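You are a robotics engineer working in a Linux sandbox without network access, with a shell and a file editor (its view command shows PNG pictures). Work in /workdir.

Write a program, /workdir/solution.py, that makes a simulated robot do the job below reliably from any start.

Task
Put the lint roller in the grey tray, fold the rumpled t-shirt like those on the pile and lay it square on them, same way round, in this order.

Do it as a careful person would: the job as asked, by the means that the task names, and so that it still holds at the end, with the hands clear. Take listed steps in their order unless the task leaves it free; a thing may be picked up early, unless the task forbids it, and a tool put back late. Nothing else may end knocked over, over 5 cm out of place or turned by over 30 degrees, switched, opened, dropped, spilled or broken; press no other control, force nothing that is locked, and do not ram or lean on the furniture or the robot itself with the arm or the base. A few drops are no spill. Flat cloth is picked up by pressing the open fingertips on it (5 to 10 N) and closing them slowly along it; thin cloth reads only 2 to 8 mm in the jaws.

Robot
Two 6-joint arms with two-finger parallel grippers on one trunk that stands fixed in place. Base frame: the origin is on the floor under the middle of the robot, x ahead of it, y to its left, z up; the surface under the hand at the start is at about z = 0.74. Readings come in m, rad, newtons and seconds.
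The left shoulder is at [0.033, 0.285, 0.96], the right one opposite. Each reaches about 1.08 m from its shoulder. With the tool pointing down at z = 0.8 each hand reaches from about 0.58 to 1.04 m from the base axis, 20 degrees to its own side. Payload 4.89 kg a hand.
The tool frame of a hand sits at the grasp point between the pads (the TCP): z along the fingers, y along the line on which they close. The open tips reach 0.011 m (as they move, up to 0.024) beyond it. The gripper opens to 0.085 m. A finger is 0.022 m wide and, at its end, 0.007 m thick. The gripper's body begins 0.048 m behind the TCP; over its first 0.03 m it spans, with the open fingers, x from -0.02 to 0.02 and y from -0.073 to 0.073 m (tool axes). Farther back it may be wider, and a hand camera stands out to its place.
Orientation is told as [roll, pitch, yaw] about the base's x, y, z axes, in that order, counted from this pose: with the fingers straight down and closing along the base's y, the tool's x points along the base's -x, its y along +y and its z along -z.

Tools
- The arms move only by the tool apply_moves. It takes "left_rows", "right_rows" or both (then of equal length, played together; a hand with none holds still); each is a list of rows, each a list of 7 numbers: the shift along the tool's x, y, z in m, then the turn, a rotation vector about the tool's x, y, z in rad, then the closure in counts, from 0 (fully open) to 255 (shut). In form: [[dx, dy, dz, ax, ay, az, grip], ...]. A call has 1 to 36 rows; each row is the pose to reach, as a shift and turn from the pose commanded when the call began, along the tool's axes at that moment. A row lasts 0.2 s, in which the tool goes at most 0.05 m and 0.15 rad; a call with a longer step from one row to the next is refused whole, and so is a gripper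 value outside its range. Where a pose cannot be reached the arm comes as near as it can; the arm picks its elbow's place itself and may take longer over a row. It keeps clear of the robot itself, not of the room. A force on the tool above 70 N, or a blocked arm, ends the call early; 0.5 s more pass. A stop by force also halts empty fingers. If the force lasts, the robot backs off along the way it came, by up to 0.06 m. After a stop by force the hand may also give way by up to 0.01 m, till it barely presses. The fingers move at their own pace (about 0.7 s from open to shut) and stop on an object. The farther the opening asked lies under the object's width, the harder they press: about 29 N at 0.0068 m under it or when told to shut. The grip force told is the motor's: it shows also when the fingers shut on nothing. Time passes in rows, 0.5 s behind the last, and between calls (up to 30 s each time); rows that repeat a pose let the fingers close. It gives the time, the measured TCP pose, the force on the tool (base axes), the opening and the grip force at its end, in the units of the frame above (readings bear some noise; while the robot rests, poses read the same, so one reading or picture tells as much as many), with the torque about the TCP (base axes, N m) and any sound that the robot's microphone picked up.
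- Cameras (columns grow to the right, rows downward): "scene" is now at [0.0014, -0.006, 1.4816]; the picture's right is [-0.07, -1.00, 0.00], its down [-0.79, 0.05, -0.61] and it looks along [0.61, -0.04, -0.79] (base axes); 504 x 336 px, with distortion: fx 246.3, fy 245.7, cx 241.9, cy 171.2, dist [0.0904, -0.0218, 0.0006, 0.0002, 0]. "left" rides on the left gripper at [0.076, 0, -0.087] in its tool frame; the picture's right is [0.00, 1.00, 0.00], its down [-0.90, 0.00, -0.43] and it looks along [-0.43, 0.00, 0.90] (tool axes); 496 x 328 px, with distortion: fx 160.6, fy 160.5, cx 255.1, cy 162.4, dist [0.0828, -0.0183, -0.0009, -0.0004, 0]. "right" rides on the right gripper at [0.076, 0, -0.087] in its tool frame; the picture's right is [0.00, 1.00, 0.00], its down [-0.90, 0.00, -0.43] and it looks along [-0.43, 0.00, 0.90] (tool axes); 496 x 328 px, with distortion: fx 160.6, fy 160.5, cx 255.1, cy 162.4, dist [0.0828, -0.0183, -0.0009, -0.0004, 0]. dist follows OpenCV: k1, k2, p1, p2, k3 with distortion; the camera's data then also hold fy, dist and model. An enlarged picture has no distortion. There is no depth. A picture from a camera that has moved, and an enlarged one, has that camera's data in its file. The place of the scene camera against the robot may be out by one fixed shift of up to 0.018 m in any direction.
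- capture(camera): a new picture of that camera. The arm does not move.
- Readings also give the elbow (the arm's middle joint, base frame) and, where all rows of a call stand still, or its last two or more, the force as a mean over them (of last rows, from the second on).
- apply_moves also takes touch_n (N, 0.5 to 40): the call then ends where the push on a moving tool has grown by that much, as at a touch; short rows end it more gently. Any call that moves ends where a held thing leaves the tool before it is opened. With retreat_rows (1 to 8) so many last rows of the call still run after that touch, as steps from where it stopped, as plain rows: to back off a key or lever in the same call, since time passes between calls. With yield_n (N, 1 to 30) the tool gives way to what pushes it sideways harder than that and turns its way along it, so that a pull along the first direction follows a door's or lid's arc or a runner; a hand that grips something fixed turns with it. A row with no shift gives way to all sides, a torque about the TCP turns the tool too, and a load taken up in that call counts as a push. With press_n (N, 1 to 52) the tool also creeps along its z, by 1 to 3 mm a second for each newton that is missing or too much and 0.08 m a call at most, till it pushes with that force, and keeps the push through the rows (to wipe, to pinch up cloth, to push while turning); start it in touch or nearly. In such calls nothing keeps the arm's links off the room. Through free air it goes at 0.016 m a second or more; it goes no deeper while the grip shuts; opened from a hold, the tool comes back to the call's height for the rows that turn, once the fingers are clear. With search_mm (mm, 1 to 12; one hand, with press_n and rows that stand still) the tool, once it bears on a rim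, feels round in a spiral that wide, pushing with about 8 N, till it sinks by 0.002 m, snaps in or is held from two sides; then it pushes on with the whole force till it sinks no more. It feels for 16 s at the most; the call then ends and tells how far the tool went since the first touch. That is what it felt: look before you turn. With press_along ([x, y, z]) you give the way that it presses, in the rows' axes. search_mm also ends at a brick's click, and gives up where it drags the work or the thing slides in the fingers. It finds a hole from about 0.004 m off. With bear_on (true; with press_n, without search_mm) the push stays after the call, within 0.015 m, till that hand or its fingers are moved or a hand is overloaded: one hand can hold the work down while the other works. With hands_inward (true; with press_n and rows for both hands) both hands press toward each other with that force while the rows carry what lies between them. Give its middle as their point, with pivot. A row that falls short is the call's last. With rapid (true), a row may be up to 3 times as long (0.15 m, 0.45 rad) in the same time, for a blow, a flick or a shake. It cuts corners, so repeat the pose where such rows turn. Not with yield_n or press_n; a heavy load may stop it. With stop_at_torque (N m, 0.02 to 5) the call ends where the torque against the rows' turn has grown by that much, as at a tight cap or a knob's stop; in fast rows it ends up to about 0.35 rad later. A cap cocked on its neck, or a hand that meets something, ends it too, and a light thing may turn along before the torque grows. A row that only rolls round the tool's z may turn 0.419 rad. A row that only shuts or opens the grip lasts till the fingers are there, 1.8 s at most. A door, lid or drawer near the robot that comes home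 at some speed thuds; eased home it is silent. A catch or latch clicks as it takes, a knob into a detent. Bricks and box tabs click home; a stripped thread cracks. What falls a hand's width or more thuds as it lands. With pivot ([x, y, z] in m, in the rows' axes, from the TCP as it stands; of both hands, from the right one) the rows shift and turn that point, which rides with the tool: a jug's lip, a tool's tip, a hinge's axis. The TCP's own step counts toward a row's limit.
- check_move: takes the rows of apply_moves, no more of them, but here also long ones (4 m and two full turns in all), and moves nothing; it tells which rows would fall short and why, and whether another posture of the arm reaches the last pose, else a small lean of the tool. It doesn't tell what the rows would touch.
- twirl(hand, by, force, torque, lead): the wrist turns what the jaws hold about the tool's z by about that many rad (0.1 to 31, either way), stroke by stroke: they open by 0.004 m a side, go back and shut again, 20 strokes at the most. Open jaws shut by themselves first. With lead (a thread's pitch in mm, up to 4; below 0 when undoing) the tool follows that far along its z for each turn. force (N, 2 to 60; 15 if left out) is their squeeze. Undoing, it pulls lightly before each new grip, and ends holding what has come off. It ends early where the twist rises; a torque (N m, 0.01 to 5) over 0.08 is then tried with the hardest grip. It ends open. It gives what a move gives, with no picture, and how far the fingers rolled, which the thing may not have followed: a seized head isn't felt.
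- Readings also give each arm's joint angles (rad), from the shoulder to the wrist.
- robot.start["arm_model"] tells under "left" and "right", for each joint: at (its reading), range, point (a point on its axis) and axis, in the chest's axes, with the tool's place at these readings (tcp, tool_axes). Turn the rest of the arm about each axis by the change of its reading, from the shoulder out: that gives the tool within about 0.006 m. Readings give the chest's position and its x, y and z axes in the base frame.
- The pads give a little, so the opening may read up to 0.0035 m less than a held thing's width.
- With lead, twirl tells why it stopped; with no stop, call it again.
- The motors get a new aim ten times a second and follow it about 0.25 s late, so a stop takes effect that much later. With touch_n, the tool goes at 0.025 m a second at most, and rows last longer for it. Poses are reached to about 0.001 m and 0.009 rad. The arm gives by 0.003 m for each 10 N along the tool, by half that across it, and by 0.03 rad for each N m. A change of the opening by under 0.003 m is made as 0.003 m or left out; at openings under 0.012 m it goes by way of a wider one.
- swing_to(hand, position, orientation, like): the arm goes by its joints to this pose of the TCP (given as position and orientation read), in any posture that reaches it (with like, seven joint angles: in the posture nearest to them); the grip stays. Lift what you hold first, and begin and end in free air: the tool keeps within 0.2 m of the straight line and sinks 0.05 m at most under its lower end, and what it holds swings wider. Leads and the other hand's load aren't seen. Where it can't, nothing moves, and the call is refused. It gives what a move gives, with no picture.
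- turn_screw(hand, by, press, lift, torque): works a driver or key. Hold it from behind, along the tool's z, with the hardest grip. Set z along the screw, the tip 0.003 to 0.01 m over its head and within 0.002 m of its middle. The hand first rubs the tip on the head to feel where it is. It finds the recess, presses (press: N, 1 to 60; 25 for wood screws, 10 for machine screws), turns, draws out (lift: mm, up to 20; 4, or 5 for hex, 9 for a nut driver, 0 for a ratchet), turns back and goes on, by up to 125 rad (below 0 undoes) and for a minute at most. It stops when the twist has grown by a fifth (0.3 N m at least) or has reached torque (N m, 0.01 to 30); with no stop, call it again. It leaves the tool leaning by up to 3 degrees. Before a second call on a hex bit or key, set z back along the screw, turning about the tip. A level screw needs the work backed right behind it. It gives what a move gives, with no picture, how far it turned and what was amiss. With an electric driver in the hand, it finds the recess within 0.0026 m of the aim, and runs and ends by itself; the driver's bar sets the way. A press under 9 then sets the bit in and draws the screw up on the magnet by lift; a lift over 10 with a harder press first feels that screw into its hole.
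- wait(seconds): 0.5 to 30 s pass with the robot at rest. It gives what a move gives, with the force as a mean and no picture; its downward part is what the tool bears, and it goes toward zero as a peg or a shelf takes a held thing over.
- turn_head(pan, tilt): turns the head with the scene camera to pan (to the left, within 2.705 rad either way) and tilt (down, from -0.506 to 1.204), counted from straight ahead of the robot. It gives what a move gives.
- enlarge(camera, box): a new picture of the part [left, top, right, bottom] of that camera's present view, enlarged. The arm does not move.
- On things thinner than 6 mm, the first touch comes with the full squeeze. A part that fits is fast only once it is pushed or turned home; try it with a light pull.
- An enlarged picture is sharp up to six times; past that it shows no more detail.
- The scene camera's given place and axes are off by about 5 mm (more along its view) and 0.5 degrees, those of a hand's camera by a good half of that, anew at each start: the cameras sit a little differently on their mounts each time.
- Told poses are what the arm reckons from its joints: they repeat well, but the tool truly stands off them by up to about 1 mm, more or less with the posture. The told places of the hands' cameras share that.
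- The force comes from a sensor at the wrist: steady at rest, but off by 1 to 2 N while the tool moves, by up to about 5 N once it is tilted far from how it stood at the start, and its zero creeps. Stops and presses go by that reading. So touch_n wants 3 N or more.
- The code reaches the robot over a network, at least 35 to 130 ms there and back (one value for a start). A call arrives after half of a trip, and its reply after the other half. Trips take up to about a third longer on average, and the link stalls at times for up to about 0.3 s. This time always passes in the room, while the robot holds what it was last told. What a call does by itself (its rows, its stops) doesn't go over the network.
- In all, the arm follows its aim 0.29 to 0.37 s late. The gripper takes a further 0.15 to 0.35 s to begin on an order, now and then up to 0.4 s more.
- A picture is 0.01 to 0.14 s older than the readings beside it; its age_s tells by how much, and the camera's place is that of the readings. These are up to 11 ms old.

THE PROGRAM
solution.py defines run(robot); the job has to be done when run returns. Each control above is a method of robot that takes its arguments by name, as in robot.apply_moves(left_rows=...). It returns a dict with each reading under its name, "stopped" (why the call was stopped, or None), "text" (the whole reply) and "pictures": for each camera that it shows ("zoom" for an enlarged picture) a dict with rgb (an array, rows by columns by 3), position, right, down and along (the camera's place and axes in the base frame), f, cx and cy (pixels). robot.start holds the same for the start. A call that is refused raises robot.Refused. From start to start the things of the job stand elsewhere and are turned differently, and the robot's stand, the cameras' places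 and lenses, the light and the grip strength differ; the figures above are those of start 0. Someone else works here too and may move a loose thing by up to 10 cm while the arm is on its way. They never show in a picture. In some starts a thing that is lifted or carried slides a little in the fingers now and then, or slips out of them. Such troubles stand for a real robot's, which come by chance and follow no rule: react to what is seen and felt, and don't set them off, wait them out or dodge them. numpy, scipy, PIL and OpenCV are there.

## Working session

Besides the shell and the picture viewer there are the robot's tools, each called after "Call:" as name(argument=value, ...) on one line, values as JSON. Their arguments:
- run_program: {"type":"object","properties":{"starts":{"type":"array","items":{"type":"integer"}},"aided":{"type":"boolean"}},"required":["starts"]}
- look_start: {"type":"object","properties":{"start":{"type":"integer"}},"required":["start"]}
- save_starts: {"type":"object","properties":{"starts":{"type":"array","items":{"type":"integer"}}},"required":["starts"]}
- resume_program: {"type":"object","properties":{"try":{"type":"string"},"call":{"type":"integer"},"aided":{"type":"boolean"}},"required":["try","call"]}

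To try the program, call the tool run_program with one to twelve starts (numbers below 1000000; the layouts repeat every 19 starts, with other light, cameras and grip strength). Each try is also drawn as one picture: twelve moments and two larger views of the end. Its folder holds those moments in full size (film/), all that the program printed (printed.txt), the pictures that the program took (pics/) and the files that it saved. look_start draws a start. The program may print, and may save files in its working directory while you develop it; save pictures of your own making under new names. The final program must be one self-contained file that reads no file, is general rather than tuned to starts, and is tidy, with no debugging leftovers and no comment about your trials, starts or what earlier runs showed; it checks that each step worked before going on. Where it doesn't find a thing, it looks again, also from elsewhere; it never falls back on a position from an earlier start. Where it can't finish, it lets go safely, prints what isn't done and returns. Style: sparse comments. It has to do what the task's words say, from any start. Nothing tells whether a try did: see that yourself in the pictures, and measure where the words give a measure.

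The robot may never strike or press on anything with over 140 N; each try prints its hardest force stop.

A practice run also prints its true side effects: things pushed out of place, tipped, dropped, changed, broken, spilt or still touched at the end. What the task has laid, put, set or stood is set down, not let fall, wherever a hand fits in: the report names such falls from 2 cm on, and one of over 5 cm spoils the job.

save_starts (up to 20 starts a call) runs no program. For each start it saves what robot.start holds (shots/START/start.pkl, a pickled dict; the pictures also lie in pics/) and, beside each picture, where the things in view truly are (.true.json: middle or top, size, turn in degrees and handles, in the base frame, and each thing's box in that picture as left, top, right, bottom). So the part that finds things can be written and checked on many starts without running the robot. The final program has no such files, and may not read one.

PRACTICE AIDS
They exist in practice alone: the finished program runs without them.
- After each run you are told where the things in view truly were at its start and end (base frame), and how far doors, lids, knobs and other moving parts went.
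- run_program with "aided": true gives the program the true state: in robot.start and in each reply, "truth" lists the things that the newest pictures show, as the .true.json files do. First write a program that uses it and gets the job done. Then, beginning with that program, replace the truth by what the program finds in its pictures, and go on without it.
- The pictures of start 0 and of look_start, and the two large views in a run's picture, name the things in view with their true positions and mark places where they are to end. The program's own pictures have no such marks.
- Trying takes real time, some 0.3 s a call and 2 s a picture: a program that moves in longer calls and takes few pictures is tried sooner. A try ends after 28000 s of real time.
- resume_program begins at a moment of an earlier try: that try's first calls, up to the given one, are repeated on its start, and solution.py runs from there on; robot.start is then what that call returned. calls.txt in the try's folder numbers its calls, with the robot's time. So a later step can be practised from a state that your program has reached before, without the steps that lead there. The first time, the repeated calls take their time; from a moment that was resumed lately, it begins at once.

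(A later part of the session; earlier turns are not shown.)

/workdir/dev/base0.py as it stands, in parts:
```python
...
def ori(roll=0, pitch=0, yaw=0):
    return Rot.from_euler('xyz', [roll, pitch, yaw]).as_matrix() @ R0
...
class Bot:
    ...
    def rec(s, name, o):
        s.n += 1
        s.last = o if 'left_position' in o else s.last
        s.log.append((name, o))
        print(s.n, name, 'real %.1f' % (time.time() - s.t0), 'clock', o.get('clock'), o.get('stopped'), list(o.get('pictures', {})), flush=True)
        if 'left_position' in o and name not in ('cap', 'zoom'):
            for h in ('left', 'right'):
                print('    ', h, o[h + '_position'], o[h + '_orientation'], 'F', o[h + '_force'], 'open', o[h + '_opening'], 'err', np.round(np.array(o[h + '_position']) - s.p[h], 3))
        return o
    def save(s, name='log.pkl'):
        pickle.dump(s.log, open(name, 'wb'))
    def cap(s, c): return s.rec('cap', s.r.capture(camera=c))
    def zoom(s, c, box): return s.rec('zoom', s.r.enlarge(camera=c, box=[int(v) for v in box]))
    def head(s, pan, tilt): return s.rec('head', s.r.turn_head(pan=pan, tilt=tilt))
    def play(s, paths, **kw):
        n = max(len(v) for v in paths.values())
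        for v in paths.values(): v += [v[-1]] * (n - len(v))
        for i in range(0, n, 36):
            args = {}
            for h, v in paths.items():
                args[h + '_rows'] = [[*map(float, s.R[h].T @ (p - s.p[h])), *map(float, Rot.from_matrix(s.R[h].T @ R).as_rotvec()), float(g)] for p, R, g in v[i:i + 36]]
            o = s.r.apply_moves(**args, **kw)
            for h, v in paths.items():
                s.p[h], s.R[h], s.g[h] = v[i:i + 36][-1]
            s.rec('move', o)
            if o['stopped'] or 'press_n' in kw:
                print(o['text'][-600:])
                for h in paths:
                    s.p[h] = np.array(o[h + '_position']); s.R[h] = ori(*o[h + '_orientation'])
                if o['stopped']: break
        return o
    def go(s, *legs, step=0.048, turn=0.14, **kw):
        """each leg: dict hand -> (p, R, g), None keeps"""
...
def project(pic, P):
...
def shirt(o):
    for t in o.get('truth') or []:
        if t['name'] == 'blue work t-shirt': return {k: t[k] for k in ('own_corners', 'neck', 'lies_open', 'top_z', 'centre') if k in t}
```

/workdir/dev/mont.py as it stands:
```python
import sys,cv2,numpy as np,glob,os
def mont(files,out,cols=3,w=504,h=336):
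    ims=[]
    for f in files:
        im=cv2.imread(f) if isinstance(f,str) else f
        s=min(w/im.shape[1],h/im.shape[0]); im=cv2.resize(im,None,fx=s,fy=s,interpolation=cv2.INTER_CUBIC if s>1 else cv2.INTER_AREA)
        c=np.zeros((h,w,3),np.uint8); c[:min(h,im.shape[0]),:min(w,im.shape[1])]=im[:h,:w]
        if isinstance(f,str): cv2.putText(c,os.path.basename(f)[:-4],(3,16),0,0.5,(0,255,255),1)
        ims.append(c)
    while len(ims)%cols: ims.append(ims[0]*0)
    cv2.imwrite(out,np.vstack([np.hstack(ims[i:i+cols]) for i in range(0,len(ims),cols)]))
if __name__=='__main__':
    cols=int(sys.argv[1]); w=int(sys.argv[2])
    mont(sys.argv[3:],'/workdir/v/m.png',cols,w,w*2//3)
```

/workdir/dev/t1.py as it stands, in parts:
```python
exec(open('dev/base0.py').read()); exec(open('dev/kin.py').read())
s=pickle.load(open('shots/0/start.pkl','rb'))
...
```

View /workdir/v/m.png

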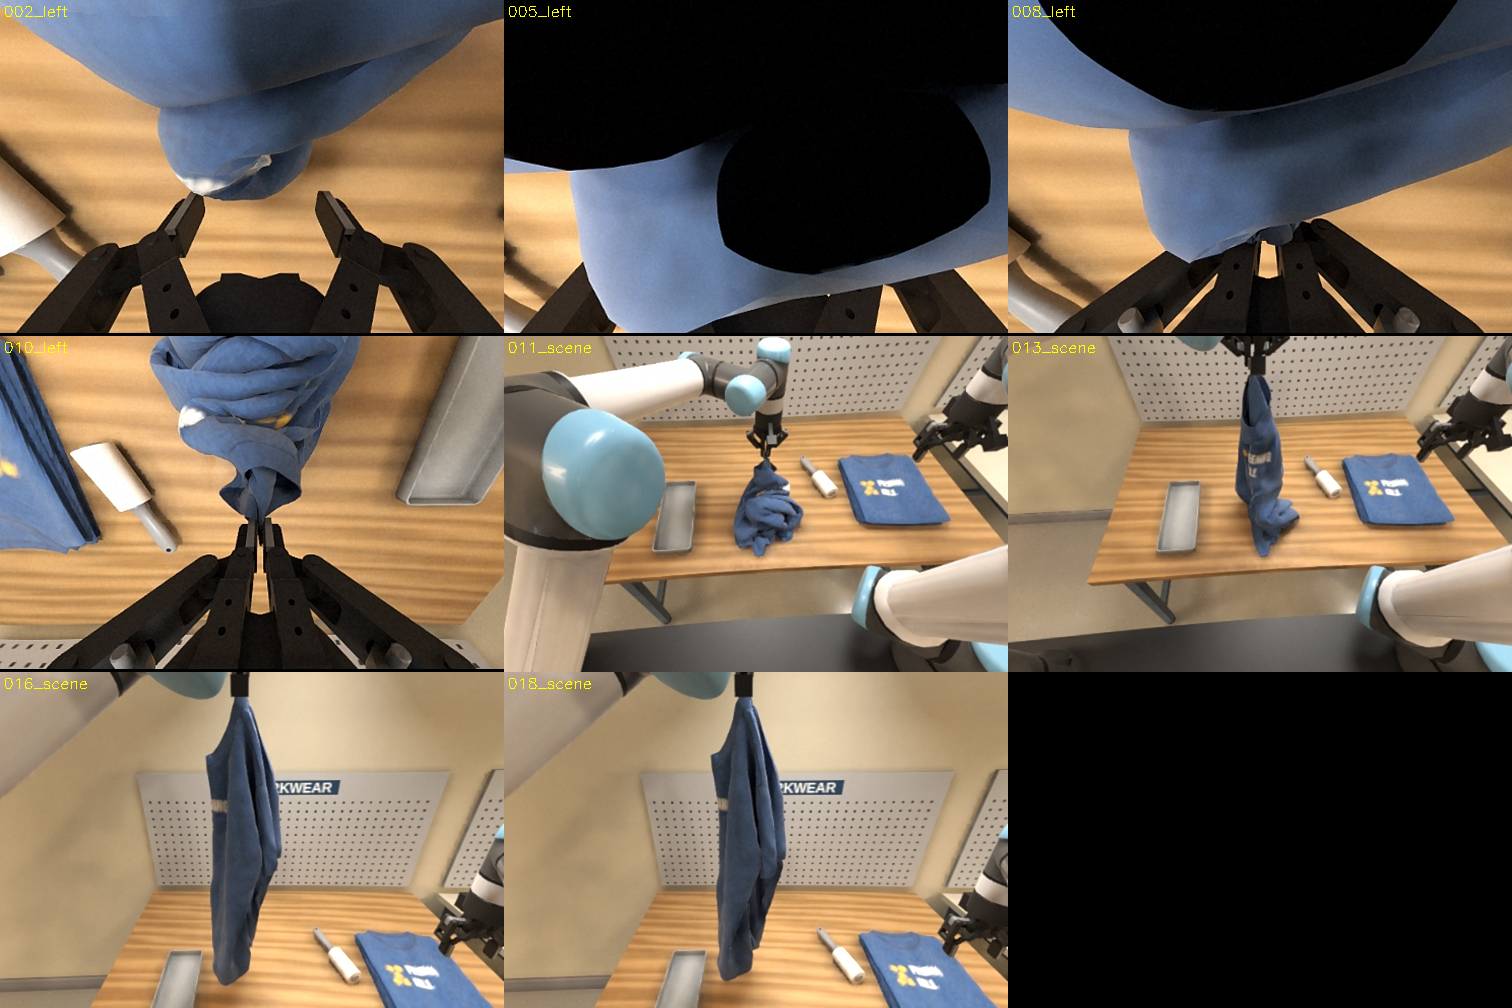

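```bash
cd /workdir; python3 - <<'EOF'
s=open('dev/base0.py').read()
s=s.replace("""        print(s.n, name, 'real %.1f' % (time.time() - s.t0), 'clock', o.get('clock'), o.get('stopped'), list(o.get('pictures', {})), flush=True)
        if 'left_position' in o and name not in ('cap', 'zoom'):
            for h in ('left', 'right'):
                print('    ', h, o[h + '_position'], o[h + '_orientation'], 'F', o[h + '_force'], 'open', o[h + '_opening'], 'err', np.round(np.array(o[h + '_position']) - s.p[h], 3))
""","""        if name not in ('cap', 'zoom'):
            print(s.n, name, 'real %.0f' % (time.time() - s.t0), 't', o.get('clock'), (o.get('stopped') or '')[:90], *['| %s %s F%s o%.1f' % (h[0], np.round(o[h + '_position'], 3).tolist(), o[h + '_force'], 1000 * o[h + '_opening']) + (' ERR%s' % np.round(np.array(o[h + '_position']) - s.p[h], 3) if np.linalg.norm(np.array(o[h + '_position']) - s.p[h]) > 0.006 else '') for h in ('left', 'right')], flush=True)
            for l in o['text'].split('\\n'):
                if ':' not in l[:26] and 'allow a turn' not in l and not l.startswith('stopped') or 'sound' in l: print('    !!', l)
""").replace("                print(o['text'][-600:])\n","")
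open('dev/base0.py','w').write(s)
EOF
cat > dev/e3.py <<'EOF'
def see(b, P, half, cam='scene'):
    o = b.cap(cam); pic = o['pictures'][cam]
    c = project(pic, P)[0]; H, W = pic['rgb'].shape[:2]
    r = pic['f'] * half / np.linalg.norm(P - pic['position'])
    print(b.n, shirt(o))
    return b.zoom(cam, [max(0, c[0] - 1.5 * r), max(0, c[1] - r), min(W, c[0] + 1.5 * r), min(H, c[1] + r)])
def run(robot):
    b = Bot(robot)
    print('wall', time.time())
    t = shirt(robot.start)
    n = np.array(t['neck']); c = np.array(t['centre']); d = (n - c)[:2]; d /= np.linalg.norm(d); yaw = np.arctan2(d[1], d[0])
    n = np.r_[n[:2] - 0.008 * d, 0]
    var = {0.496: 0, 0.539: 1, 0.546: 2, 0.417: 3}[c[0]]
    R = ori(0, 0, yaw)
    b.go({'left': (n + [0, 0, 0.95], R, 60), 'right': ([0.35, -0.5, 1.05],)}, {'left': (n + [0, 0, 0.765],)}, {'left': (), 'n': 1}, {'left': (None, None, 255)})
    b.go({'left': (n + [0, 0, 0.95],)}, {'left': ([0.6, 0, 1.58], ori(0, -1.0, 0))})
    b.head(0, 0.4)
    see(b, np.array([0.6, 0, 1.37]), 0.22)
    see(b, np.array([0.6, 0, 1.0]), 0.22)
    y = c[1] - 0.07
    if var == 0:
        for yaw in (0.9, -0.9):
            b.go({'left': ([0.6, 0, 1.55], ori(0, -1.0, yaw))}, {'left': (), 'n': 2})
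            see(b, np.array([0.6, 0, 1.34]), 0.22)
    else:
        b.go({'left': ([0.85, y, 1.5], ori(0, -1.3, 0))}, {'left': ([0.8, y, 1.35], ori(0, -1.0, 0))}, {'left': ([0.55, y, 1.0], ori(0, -0.9, 0))}, {'left': ([0.33, y, 0.79], ori(0, -0.6, 0))})
        b.head(0, 0.9)
        b.go({'left': (None, None, 0)}, {'left': ([0.33, y + 0.1, 0.95], ori(0, -0.3, 0))}, {'left': ([0.4, 0.45, 1.1], ori(0, 0, 0))})
        see(b, np.array([0.6, y, 0.75]), 0.3)
    b.save()
    print('wall', time.time())
EOF
cat dev/base0.py dev/e3.py > solution.py
cat > dev/show.sh <<'EOF'
#!/bin/bash
# show.sh N : print the logs of the last N runs
cd /workdir; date
for d in $(ls -d runs/* | tail -$1); do echo "== $d"; cut -c1-${2:-230} $d/printed.txt; done
EOF
chmod +x dev/show.sh
```

```text
(no output)
```

Call:
run_program(starts=[0,3,4,6], aided=true)

```text
start 0: the program ran to its end; ended at 19 s after 13 calls; force stops 0; side effects: ww tee is still touched; picture: runs/004_start0/film.png
truly, at the start (base frame, m): lint roller middle [0.689, -0.331, 0.766], turned -161.0 degrees; grey tray top [0.535, 0.2, 0.744], turned 0.0 degrees; blue work t-shirt middle [0.496, -0.105, 0.781], its own corners (two of the hem, then the upper outer ends) [[0.36, -0.061, 0.742], [0.496, -0.086, 0.741], [0.41, -0.182, 0.743], [0.426, -0.026, 0.741]], the middle of its top edge [0.636, -0.114, 0.749], 13% lying open; grey tray middle [0.535, 0.2, 0.755], turned 0.0 degrees; folded blue t-shirt middle [0.617, -0.577, 0.769], turned -92.0 degrees; folded blue t-shirt middle [0.634, -0.576, 0.749], turned -95.0 degrees
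truly, at the end (base frame, m): lint roller middle [0.689, -0.331, 0.766], turned -161.0 degrees; grey tray top [0.535, 0.2, 0.744], turned 0.0 degrees; blue work t-shirt middle [0.599, -0.013, 1.181], its own corners (two of the hem, then the upper outer ends) [[0.553, -0.024, 0.849], [0.627, 0.007, 0.851], [0.519, -0.005, 1.21], [0.546, -0.064, 1.209]], the middle of its top edge [0.601, -0.006, 1.571], 7% lying open; folded blue t-shirt middle [0.617, -0.577, 0.769], turned -92.0 degrees; folded blue t-shirt middle [0.634, -0.576, 0.749], turned -95.0 degrees
wall 1798260313.0530043
1 move real 67 t 8.6  | l [0.627, -0.114, 0.766] F[-0.1, -0.3, 2.8] o4.4 | r [0.349, -0.5, 1.05] F[0.7, -0.1, -0.1] o85.2
2 move real 124 t 12.9  | l [0.6, -0.0, 1.58] F[-2.9, -1.9, -1.2] o4.0 | r [0.349, -0.5, 1.05] F[0.3, 0.3, 0.8] o85.2
3 head real 133 t 14.4  | l [0.6, -0.0, 1.58] F[-2.7, -1.5, -1.1] o4.0 | r [0.349, -0.5, 1.05] F[0.4, 0.2, 0.8] o85.2
4 {'own_corners': [[0.637, -0.04, 0.853], [0.592, 0.027, 0.855], [0.616, -0.081, 1.215], [0.673, -0.048, 1.214]], 'neck': [0.605, 0.001, 1.575], 'lies_open': 0.08, 'top_z': 1.577, 'centre': [0.614, 0.001, 1.186]}
6 {'own_corners': [[0.638, -0.036, 0.853], [0.586, 0.024, 0.855], [0.623, -0.079, 1.215], [0.675, -0.042, 1.214]], 'neck': [0.605, 0.001, 1.575], 'lies_open': 0.08, 'top_z': 1.577, 'centre': [0.612, 0.001, 1.186]}
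8 move real 147 t 15.7  | l [0.599, -0.0, 1.577] F[-2.4, -2.1, -1.5] o4.0 ERR[-0.001 -0.     0.027] | r [0.35, -0.5, 1.05] F[0.1, 0.1, 0.4] o85.2
    !! left hand out of reach, approached as far as the arm can: row 1 (row 1: joint 3 at its end (1 is at the shoulder); short by 0.001 m and 0.07 rad)
9 {'own_corners': [[0.646, -0.039, 0.851], [0.592, 0.018, 0.852], [0.626, -0.081, 1.212], [0.678, -0.041, 1.211]], 'neck': [0.604, 0.001, 1.572], 'lies_open': 0.07, 'top_z': 1.573, 'centre': [0.615, -0.001, 1.183]}
11 move real 171 t 18.8  | l [0.599, -0.0, 1.576] F[-0.8, 1.1, 1.6] o3.6 ERR[-0.001 -0.     0.026] | r [0.35, -0.5, 1.05] F[0.1, -0.3, 0.4] o85.2
    !! left hand out of reach, approached as far as the arm can: row 11 (row 11: joint 3 at its end (1 is at the shoulder); short by 0.001 m and 0.14 rad)
12 {'own_corners': [[0.555, -0.026, 0.849], [0.626, 0.009, 0.851], [0.519, -0.006, 1.211], [0.547, -0.066, 1.209]], 'neck': [0.601, -0.006, 1.572], 'lies_open': 0.07, 'top_z': 1.573, 'centre': [0.6, -0.013, 1.181]}
wall 1798260487.0335553

start 3: the program ran to its end; ended at 17 s after 12 calls; force stops 0; side effects: none; picture: runs/004_start3/film.png
truly, at the start (base frame, m): lint roller middle [0.685, -0.221, 0.766], turned 8.0 degrees; grey tray top [0.585, 0.35, 0.744], turned 0.0 degrees; blue work t-shirt middle [0.539, 0.032, 0.781], its own corners (two of the hem, then the upper outer ends) [[0.415, 0.104, 0.742], [0.543, 0.05, 0.741], [0.439, -0.025, 0.743], [0.488, 0.124, 0.741]], the middle of its top edge [0.674, -0.006, 0.749], 13% lying open; grey tray middle [0.585, 0.35, 0.755], turned 0.0 degrees; folded blue t-shirt middle [0.652, -0.481, 0.769], turned -95.0 degrees
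truly, at the end (base frame, m): lint roller middle [0.685, -0.221, 0.766], turned 8.0 degrees; grey tray top [0.585, 0.35, 0.744], turned 0.0 degrees; blue work t-shirt middle [0.775, -0.054, 0.78], its own corners (two of the hem, then the upper outer ends) [[0.748, 0.012, 0.741], [0.735, -0.021, 0.741], [0.781, -0.095, 0.742], [0.789, -0.073, 0.741]], the middle of its top edge [0.875, -0.157, 0.745], 14% lying open; folded blue t-shirt middle [0.652, -0.481, 0.769], turned -95.0 degrees; folded blue t-shirt middle [0.668, -0.484, 0.749], turned -98.0 degrees
wall 1798260309.7517793
1 move real 32 t 5.5  | l [0.666, -0.004, 0.764] F[-1.0, 0.5, 1.0] o3.2 | r [0.35, -0.5, 1.05] F[-0.2, 0.1, 0.0] o85.3
2 move real 85 t 9.9  | l [0.6, -0.001, 1.58] F[1.2, 2.6, -2.7] o3.2 | r [0.35, -0.5, 1.05] F[-0.4, -0.3, 0.0] o85.3
3 head real 96 t 11.3  | l [0.6, -0.001, 1.58] F[1.0, 2.6, -2.3] o3.2 | r [0.35, -0.5, 1.05] F[-0.2, -0.1, -0.4] o85.3
4 {'own_corners': [[0.623, 0.034, 0.855], [0.611, 0.003, 0.859], [0.652, -0.087, 1.218], [0.659, -0.061, 1.207]], 'neck': [0.604, 0.001, 1.576], 'lies_open': 0.07, 'top_z': 1.576, 'centre': [0.61, -0.005, 1.186]}
6 {'own_corners': [[0.618, 0.034, 0.855], [0.608, 0.001, 0.859], [0.656, -0.085, 1.218], [0.661, -0.058, 1.207]], 'neck': [0.604, 0.001, 1.576], 'lies_open': 0.07, 'top_z': 1.576, 'centre': [0.608, -0.006, 1.186]}
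8 move real 117 t 13.3  | l [0.745, -0.022, 1.532] F[1.2, 3.0, -1.4] o3.2 ERR[0.415 0.016 0.742] | r [0.35, -0.5, 1.05] F[-0.7, 0.0, 0.4] o85.3
    !! left hand out of reach, approached as far as the arm can: row 4 (row 4: joint 3 at its end (1 is at the shoulder); short by 0.023 m and 0.017 rad)
9 head real 125 t 14.7  | l [0.745, -0.022, 1.532] F[1.2, 3.1, -1.5] o3.2 ERR[0.415 0.016 0.742] | r [0.35, -0.5, 1.05] F[-0.9, 0.0, 0.3] o85.3
10 move real 156 t 17.0  | l [0.738, -0.014, 1.539] F[2.1, 2.7, -0.1] o85.3 ERR[ 0.338 -0.464  0.439] | r [0.35, -0.5, 1.05] F[-0.1, 0.0, 0.3] o85.3
    !! left hand out of reach, approached as far as the arm can: row 2 (row 2: joint 3 at its end (1 is at the shoulder); short by 0.035 m and 0.052 rad)
11 {'own_corners': [[0.748, 0.012, 0.741], [0.735, -0.021, 0.741], [0.781, -0.095, 0.742], [0.789, -0.073, 0.741]], 'neck': [0.875, -0.157, 0.745], 'lies_open': 0.14, 'top_z': 0.851, 'centre': [0.775, -0.055, 0.78]}
wall 1798260470.7021365

start 4: the program ran to its end; ended at 20 s after 12 calls; force stops 0; side effects: none; picture: runs/004_start4/film.png
truly, at the start (base frame, m): lint roller middle [0.682, -0.288, 0.766], turned -171.0 degrees; grey tray top [0.535, 0.3, 0.744], turned 0.0 degrees; blue work t-shirt middle [0.546, -0.004, 0.781], its own corners (two of the hem, then the upper outer ends) [[0.41, 0.042, 0.742], [0.546, 0.015, 0.741], [0.459, -0.08, 0.743], [0.477, 0.076, 0.741]], the middle of its top edge [0.686, -0.014, 0.749], 13% lying open; grey tray middle [0.535, 0.3, 0.755], turned 0.0 degrees; folded blue t-shirt middle [0.551, -0.543, 0.769], turned -84.0 degrees; folded blue t-shirt middle [0.566, -0.531, 0.749], turned -86.0 degrees
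truly, at the end (base frame, m): lint roller middle [0.682, -0.288, 0.766], turned -171.0 degrees; grey tray top [0.535, 0.3, 0.744], turned 0.0 degrees; blue work t-shirt middle [0.7, -0.074, 0.779], its own corners (two of the hem, then the upper outer ends) [[0.715, -0.014, 0.742], [0.701, 0.001, 0.742], [0.695, -0.124, 0.741], [0.729, -0.109, 0.741]], the middle of its top edge [0.804, -0.121, 0.742], 14% lying open; folded blue t-shirt middle [0.551, -0.543, 0.769], turned -84.0 degrees; folded blue t-shirt middle [0.566, -0.531, 0.749], turned -86.0 degrees
wall 1798260309.755073
1 move real 67 t 8.7  | l [0.678, -0.014, 0.766] F[0.1, 0.2, 1.1] o3.6 | r [0.35, -0.5, 1.05] F[0.5, 0.4, 0.4] o85.2
2 move real 122 t 13.1  | l [0.6, -0.0, 1.58] F[-0.6, -0.5, -2.4] o3.6 | r [0.35, -0.5, 1.05] F[-0.2, 0.7, 0.5] o85.2
3 head real 131 t 14.5  | l [0.6, -0.0, 1.58] F[-0.5, -0.5, -1.8] o3.6 | r [0.35, -0.5, 1.05] F[-0.2, 0.6, 0.6] o85.2
4 {'own_corners': [[0.637, 0.032, 0.855], [0.603, 0.025, 0.855], [0.615, -0.091, 1.217], [0.641, -0.078, 1.213]], 'neck': [0.605, 0.0, 1.576], 'lies_open': 0.07, 'top_z': 1.576, 'centre': [0.61, -0.003, 1.186]}
6 {'own_corners': [[0.627, 0.034, 0.855], [0.594, 0.024, 0.855], [0.62, -0.089, 1.216], [0.647, -0.074, 1.212]], 'neck': [0.605, 0.0, 1.576], 'lies_open': 0.07, 'top_z': 1.576, 'centre': [0.607, -0.003, 1.186]}
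8 move real 149 t 16.4  | l [0.694, -0.027, 1.548] F[-1.1, -0.5, -1.9] o3.6 ERR[0.364 0.047 0.758] | r [0.35, -0.5, 1.05] F[-0.3, 0.2, -0.4] o85.2
    !! left hand out of reach, approached as far as the arm can: row 3 (row 3: joint 3 at its end (1 is at the shoulder); short by 0.035 m and 0.035 rad)
9 head real 157 t 17.8  | l [0.693, -0.027, 1.549] F[-1.2, -0.4, -2.0] o3.6 ERR[0.363 0.047 0.759] | r [0.35, -0.5, 1.05] F[-0.5, 0.2, -0.4] o85.2
10 move real 187 t 20.2  | l [0.691, -0.025, 1.551] F[-0.8, -0.7, -0.6] o85.2 ERR[ 0.291 -0.475  0.451] | r [0.35, -0.5, 1.05] F[0.0, 0.1, -0.1] o85.2
    !! left hand out of reach, approached as far as the arm can: row 2 (row 2: joint 3 at its end (1 is at the shoulder); short by 0.043 m and 0.07 rad)
11 {'own_corners': [[0.715, -0.014, 0.742], [0.701, 0.001, 0.742], [0.695, -0.124, 0.741], [0.729, -0.109, 0.741]], 'neck': [0.804, -0.121, 0.742], 'lies_open': 0.14, 'top_z': 0.866, 'centre': [0.7, -0.074, 0.779]}
wall 1798260502.0893176

start 6: the program ran to its end; ended at 17 s after 12 calls; force stops 0; side effects: none; picture: runs/004_start6/film.png
truly, at the start (base frame, m): lint roller middle [0.5, -0.269, 0.766], turned 17.0 degrees; grey tray top [0.435, 0.3, 0.744], turned 0.0 degrees; blue work t-shirt middle [0.417, 0.005, 0.781], its own corners (two of the hem, then the upper outer ends) [[0.275, -0.008, 0.742], [0.41, 0.022, 0.741], [0.369, -0.099, 0.743], [0.322, 0.051, 0.741]], the middle of its top edge [0.549, 0.053, 0.749], 13% lying open; grey tray middle [0.435, 0.3, 0.755], turned 0.0 degrees
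truly, at the end (base frame, m): lint roller middle [0.5, -0.269, 0.766], turned 17.0 degrees; grey tray top [0.435, 0.3, 0.744], turned 0.0 degrees; blue work t-shirt middle [0.747, -0.077, 0.775], its own corners (two of the hem, then the upper outer ends) [[0.736, -0.045, 0.746], [0.72, -0.007, 0.741], [0.762, -0.111, 0.741], [0.765, -0.072, 0.748]], the middle of its top edge [0.923, -0.15, 0.742], 16% lying open; folded blue t-shirt middle [0.456, -0.548, 0.769], turned -83.0 degrees; folded blue t-shirt middle [0.471, -0.535, 0.749], turned -86.0 degrees
wall 1798260309.7377005
1 move real 31 t 5.1  | l [0.542, 0.05, 0.766] F[0.5, -1.1, 2.9] o3.2 | r [0.35, -0.5, 1.05] F[-0.2, -0.1, -0.1] o85.2
2 move real 85 t 9.5  | l [0.599, 0.0, 1.581] F[1.4, -0.4, -3.2] o3.2 | r [0.35, -0.5, 1.05] F[-0.1, -0.2, 0.3] o85.2
3 head real 98 t 11.0  | l [0.6, 0.0, 1.58] F[1.9, -0.5, -3.5] o3.2 | r [0.35, -0.5, 1.05] F[0.0, 0.0, 0.3] o85.2
4 {'own_corners': [[0.626, 0.004, 0.855], [0.616, 0.015, 0.858], [0.687, -0.045, 1.214], [0.674, -0.034, 1.218]], 'neck': [0.605, 0.001, 1.576], 'lies_open': 0.07, 'top_z': 1.576, 'centre': [0.613, -0.008, 1.19]}
6 {'own_corners': [[0.617, 0.006, 0.855], [0.607, 0.018, 0.858], [0.684, -0.042, 1.213], [0.671, -0.031, 1.217]], 'neck': [0.605, 0.001, 1.576], 'lies_open': 0.08, 'top_z': 1.576, 'centre': [0.609, -0.006, 1.19]}
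8 move real 118 t 12.9  | l [0.713, -0.028, 1.542] F[3.2, -0.8, -2.4] o3.2 ERR[0.383 0.037 0.752] | r [0.35, -0.5, 1.05] F[-0.4, 0.2, 0.8] o85.2
    !! left hand out of reach, approached as far as the arm can: row 3 (row 3: joint 3 at its end (1 is at the shoulder); short by 0.012 m and 0.0 rad)
9 head real 129 t 14.5  | l [0.714, -0.028, 1.542] F[2.5, 0.0, -2.5] o3.2 ERR[0.384 0.037 0.752] | r [0.35, -0.5, 1.05] F[-0.4, -0.1, 0.8] o85.2
10 move real 156 t 16.5  | l [0.71, -0.025, 1.544] F[2.7, -0.3, -1.3] o85.2 ERR[ 0.31  -0.475  0.444] | r [0.35, -0.5, 1.05] F[0.1, 0.5, 0.9] o85.2
    !! left hand out of reach, approached as far as the arm can: row 2 (row 2: joint 3 at its end (1 is at the shoulder); short by 0.041 m and 0.07 rad)
11 {'own_corners': [[0.736, -0.045, 0.746], [0.72, -0.007, 0.741], [0.762, -0.111, 0.741], [0.765, -0.072, 0.748]], 'neck': [0.923, -0.15, 0.742], 'lies_open': 0.16, 'top_z': 0.854, 'centre': [0.747, -0.077, 0.775]}
wall 1798260471.3140664
```

```bash
cd /workdir; dev/show.sh 4
```

```text
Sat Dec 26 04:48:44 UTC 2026
== runs/004_start0
wall 1798260313.0530043
1 move real 67 t 8.6  | l [0.627, -0.114, 0.766] F[-0.1, -0.3, 2.8] o4.4 | r [0.349, -0.5, 1.05] F[0.7, -0.1, -0.1] o85.2
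2 move real 124 t 12.9  | l [0.6, -0.0, 1.58] F[-2.9, -1.9, -1.2] o4.0 | r [0.349, -0.5, 1.05] F[0.3, 0.3, 0.8] o85.2
3 head real 133 t 14.4  | l [0.6, -0.0, 1.58] F[-2.7, -1.5, -1.1] o4.0 | r [0.349, -0.5, 1.05] F[0.4, 0.2, 0.8] o85.2
4 {'own_corners': [[0.637, -0.04, 0.853], [0.592, 0.027, 0.855], [0.616, -0.081, 1.215], [0.673, -0.048, 1.214]], 'neck': [0.605, 0.001, 1.575], 'lies_open': 0.08, 'top_z': 1.577, 'centre': [0.614, 0.001, 1.186]}
6 {'own_corners': [[0.638, -0.036, 0.853], [0.586, 0.024, 0.855], [0.623, -0.079, 1.215], [0.675, -0.042, 1.214]], 'neck': [0.605, 0.001, 1.575], 'lies_open': 0.08, 'top_z': 1.577, 'centre': [0.612, 0.001, 1.186]}
8 move real 147 t 15.7  | l [0.599, -0.0, 1.577] F[-2.4, -2.1, -1.5] o4.0 ERR[-0.001 -0.     0.027] | r [0.35, -0.5, 1.05] F[0.1, 0.1, 0.4] o85.2
    !! left hand out of reach, approached as far as the arm can: row 1 (row 1: joint 3 at its end (1 is at the shoulder); short by 0.001 m and 0.07 rad)
9 {'own_corners': [[0.646, -0.039, 0.851], [0.592, 0.018, 0.852], [0.626, -0.081, 1.212], [0.678, -0.041, 1.211]], 'neck': [0.604, 0.001, 1.572], 'lies_open': 0.07, 'top_z': 1.573, 'centre': [0.615, -0.001, 1.183]}
11 move real 171 t 18.8  | l [0.599, -0.0, 1.576] F[-0.8, 1.1, 1.6] o3.6 ERR[-0.001 -0.     0.026] | r [0.35, -0.5, 1.05] F[0.1, -0.3, 0.4] o85.2
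    !! left hand out of reach, approached as far as the arm can: row 11 (row 11: joint 3 at its end (1 is at the shoulder); short by 0.001 m and 0.14 rad)
12 {'own_corners': [[0.555, -0.026, 0.849], [0.626, 0.009, 0.851], [0.519, -0.006, 1.211], [0.547, -0.066, 1.209]], 'neck': [0.601, -0.006, 1.572], 'lies_open': 0.07, 'top_z': 1.573, 'centre': [0.6, -0.013, 1.181]}
wall 1798260487.0335553
== runs/004_start3
wall 1798260309.7517793
1 move real 32 t 5.5  | l [0.666, -0.004, 0.764] F[-1.0, 0.5, 1.0] o3.2 | r [0.35, -0.5, 1.05] F[-0.2, 0.1, 0.0] o85.3
2 move real 85 t 9.9  | l [0.6, -0.001, 1.58] F[1.2, 2.6, -2.7] o3.2 | r [0.35, -0.5, 1.05] F[-0.4, -0.3, 0.0] o85.3
3 head real 96 t 11.3  | l [0.6, -0.001, 1.58] F[1.0, 2.6, -2.3] o3.2 | r [0.35, -0.5, 1.05] F[-0.2, -0.1, -0.4] o85.3
4 {'own_corners': [[0.623, 0.034, 0.855], [0.611, 0.003, 0.859], [0.652, -0.087, 1.218], [0.659, -0.061, 1.207]], 'neck': [0.604, 0.001, 1.576], 'lies_open': 0.07, 'top_z': 1.576, 'centre': [0.61, -0.005, 1.186]}
6 {'own_corners': [[0.618, 0.034, 0.855], [0.608, 0.001, 0.859], [0.656, -0.085, 1.218], [0.661, -0.058, 1.207]], 'neck': [0.604, 0.001, 1.576], 'lies_open': 0.07, 'top_z': 1.576, 'centre': [0.608, -0.006, 1.186]}
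8 move real 117 t 13.3  | l [0.745, -0.022, 1.532] F[1.2, 3.0, -1.4] o3.2 ERR[0.415 0.016 0.742] | r [0.35, -0.5, 1.05] F[-0.7, 0.0, 0.4] o85.3
    !! left hand out of reach, approached as far as the arm can: row 4 (row 4: joint 3 at its end (1 is at the shoulder); short by 0.023 m and 0.017 rad)
9 head real 125 t 14.7  | l [0.745, -0.022, 1.532] F[1.2, 3.1, -1.5] o3.2 ERR[0.415 0.016 0.742] | r [0.35, -0.5, 1.05] F[-0.9, 0.0, 0.3] o85.3
10 move real 156 t 17.0  | l [0.738, -0.014, 1.539] F[2.1, 2.7, -0.1] o85.3 ERR[ 0.338 -0.464  0.439] | r [0.35, -0.5, 1.05] F[-0.1, 0.0, 0.3] o85.3
    !! left hand out of reach, approached as far as the arm can: row 2 (row 2: joint 3 at its end (1 is at the shoulder); short by 0.035 m and 0.052 rad)
11 {'own_corners': [[0.748, 0.012, 0.741], [0.735, -0.021, 0.741], [0.781, -0.095, 0.742], [0.789, -0.073, 0.741]], 'neck': [0.875, -0.157, 0.745], 'lies_open': 0.14, 'top_z': 0.851, 'centre': [0.775, -0.055, 0.78]}
wall 1798260470.7021365
== runs/004_start4
wall 1798260309.755073
1 move real 67 t 8.7  | l [0.678, -0.014, 0.766] F[0.1, 0.2, 1.1] o3.6 | r [0.35, -0.5, 1.05] F[0.5, 0.4, 0.4] o85.2
2 move real 122 t 13.1  | l [0.6, -0.0, 1.58] F[-0.6, -0.5, -2.4] o3.6 | r [0.35, -0.5, 1.05] F[-0.2, 0.7, 0.5] o85.2
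3 head real 131 t 14.5  | l [0.6, -0.0, 1.58] F[-0.5, -0.5, -1.8] o3.6 | r [0.35, -0.5, 1.05] F[-0.2, 0.6, 0.6] o85.2
4 {'own_corners': [[0.637, 0.032, 0.855], [0.603, 0.025, 0.855], [0.615, -0.091, 1.217], [0.641, -0.078, 1.213]], 'neck': [0.605, 0.0, 1.576], 'lies_open': 0.07, 'top_z': 1.576, 'centre': [0.61, -0.003, 1.186]}
6 {'own_corners': [[0.627, 0.034, 0.855], [0.594, 0.024, 0.855], [0.62, -0.089, 1.216], [0.647, -0.074, 1.212]], 'neck': [0.605, 0.0, 1.576], 'lies_open': 0.07, 'top_z': 1.576, 'centre': [0.607, -0.003, 1.186]}
8 move real 149 t 16.4  | l [0.694, -0.027, 1.548] F[-1.1, -0.5, -1.9] o3.6 ERR[0.364 0.047 0.758] | r [0.35, -0.5, 1.05] F[-0.3, 0.2, -0.4] o85.2
    !! left hand out of reach, approached as far as the arm can: row 3 (row 3: joint 3 at its end (1 is at the shoulder); short by 0.035 m and 0.035 rad)
9 head real 157 t 17.8  | l [0.693, -0.027, 1.549] F[-1.2, -0.4, -2.0] o3.6 ERR[0.363 0.047 0.759] | r [0.35, -0.5, 1.05] F[-0.5, 0.2, -0.4] o85.2
10 move real 187 t 20.2  | l [0.691, -0.025, 1.551] F[-0.8, -0.7, -0.6] o85.2 ERR[ 0.291 -0.475  0.451] | r [0.35, -0.5, 1.05] F[0.0, 0.1, -0.1] o85.2
    !! left hand out of reach, approached as far as the arm can: row 2 (row 2: joint 3 at its end (1 is at the shoulder); short by 0.043 m and 0.07 rad)
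11 {'own_corners': [[0.715, -0.014, 0.742], [0.701, 0.001, 0.742], [0.695, -0.124, 0.741], [0.729, -0.109, 0.741]], 'neck': [0.804, -0.121, 0.742], 'lies_open': 0.14, 'top_z': 0.866, 'centre': [0.7, -0.074, 0.779]}
wall 1798260502.0893176
== runs/004_start6
wall 1798260309.7377005
1 move real 31 t 5.1  | l [0.542, 0.05, 0.766] F[0.5, -1.1, 2.9] o3.2 | r [0.35, -0.5, 1.05] F[-0.2, -0.1, -0.1] o85.2
2 move real 85 t 9.5  | l [0.599, 0.0, 1.581] F[1.4, -0.4, -3.2] o3.2 | r [0.35, -0.5, 1.05] F[-0.1, -0.2, 0.3] o85.2
3 head real 98 t 11.0  | l [0.6, 0.0, 1.58] F[1.9, -0.5, -3.5] o3.2 | r [0.35, -0.5, 1.05] F[0.0, 0.0, 0.3] o85.2
4 {'own_corners': [[0.626, 0.004, 0.855], [0.616, 0.015, 0.858], [0.687, -0.045, 1.214], [0.674, -0.034, 1.218]], 'neck': [0.605, 0.001, 1.576], 'lies_open': 0.07, 'top_z': 1.576, 'centre': [0.613, -0.008, 1.19]}
6 {'own_corners': [[0.617, 0.006, 0.855], [0.607, 0.018, 0.858], [0.684, -0.042, 1.213], [0.671, -0.031, 1.217]], 'neck': [0.605, 0.001, 1.576], 'lies_open': 0.08, 'top_z': 1.576, 'centre': [0.609, -0.006, 1.19]}
8 move real 118 t 12.9  | l [0.713, -0.028, 1.542] F[3.2, -0.8, -2.4] o3.2 ERR[0.383 0.037 0.752] | r [0.35, -0.5, 1.05] F[-0.4, 0.2, 0.8] o85.2
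    !! left hand out of reach, approached as far as the arm can: row 3 (row 3: joint 3 at its end (1 is at the shoulder); short by 0.012 m and 0.0 rad)
9 head real 129 t 14.5  | l [0.714, -0.028, 1.542] F[2.5, 0.0, -2.5] o3.2 ERR[0.384 0.037 0.752] | r [0.35, -0.5, 1.05] F[-0.4, -0.1, 0.8] o85.2
10 move real 156 t 16.5  | l [0.71, -0.025, 1.544] F[2.7, -0.3, -1.3] o85.2 ERR[ 0.31  -0.475  0.444] | r [0.35, -0.5, 1.05] F[0.1, 0.5, 0.9] o85.2
    !! left hand out of reach, approached as far as the arm can: row 2 (row 2: joint 3 at its end (1 is at the shoulder); short by 0.041 m and 0.07 rad)
11 {'own_corners': [[0.736, -0.045, 0.746], [0.72, -0.007, 0.741], [0.762, -0.111, 0.741], [0.765, -0.072, 0.748]], 'neck': [0.923, -0.15, 0.742], 'lies_open': 0.16, 'top_z': 0.854, 'centre': [0.747, -0.077, 0.775]}
wall 1798260471.3140664
```

```bash
cd /workdir; ls runs/004_start0/pics/*zoom.png; python3 dev/mont.py 3 560 $(ls runs/004_start0/pics/*zoom.png) $(ls runs/004_start3/pics/*zoom.png | head -2) $(ls runs/004_start4/pics/*zoom.png | head -1) $(ls runs/004_start6/pics/*zoom.png | head -1)  $(ls runs/004_start6/pics/*zoom.png | tail -1)
```

```text
runs/004_start0/pics/007_zoom.png
runs/004_start0/pics/009_zoom.png
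runs/004_start0/pics/012_zoom.png
runs/004_start0/pics/015_zoom.png
```

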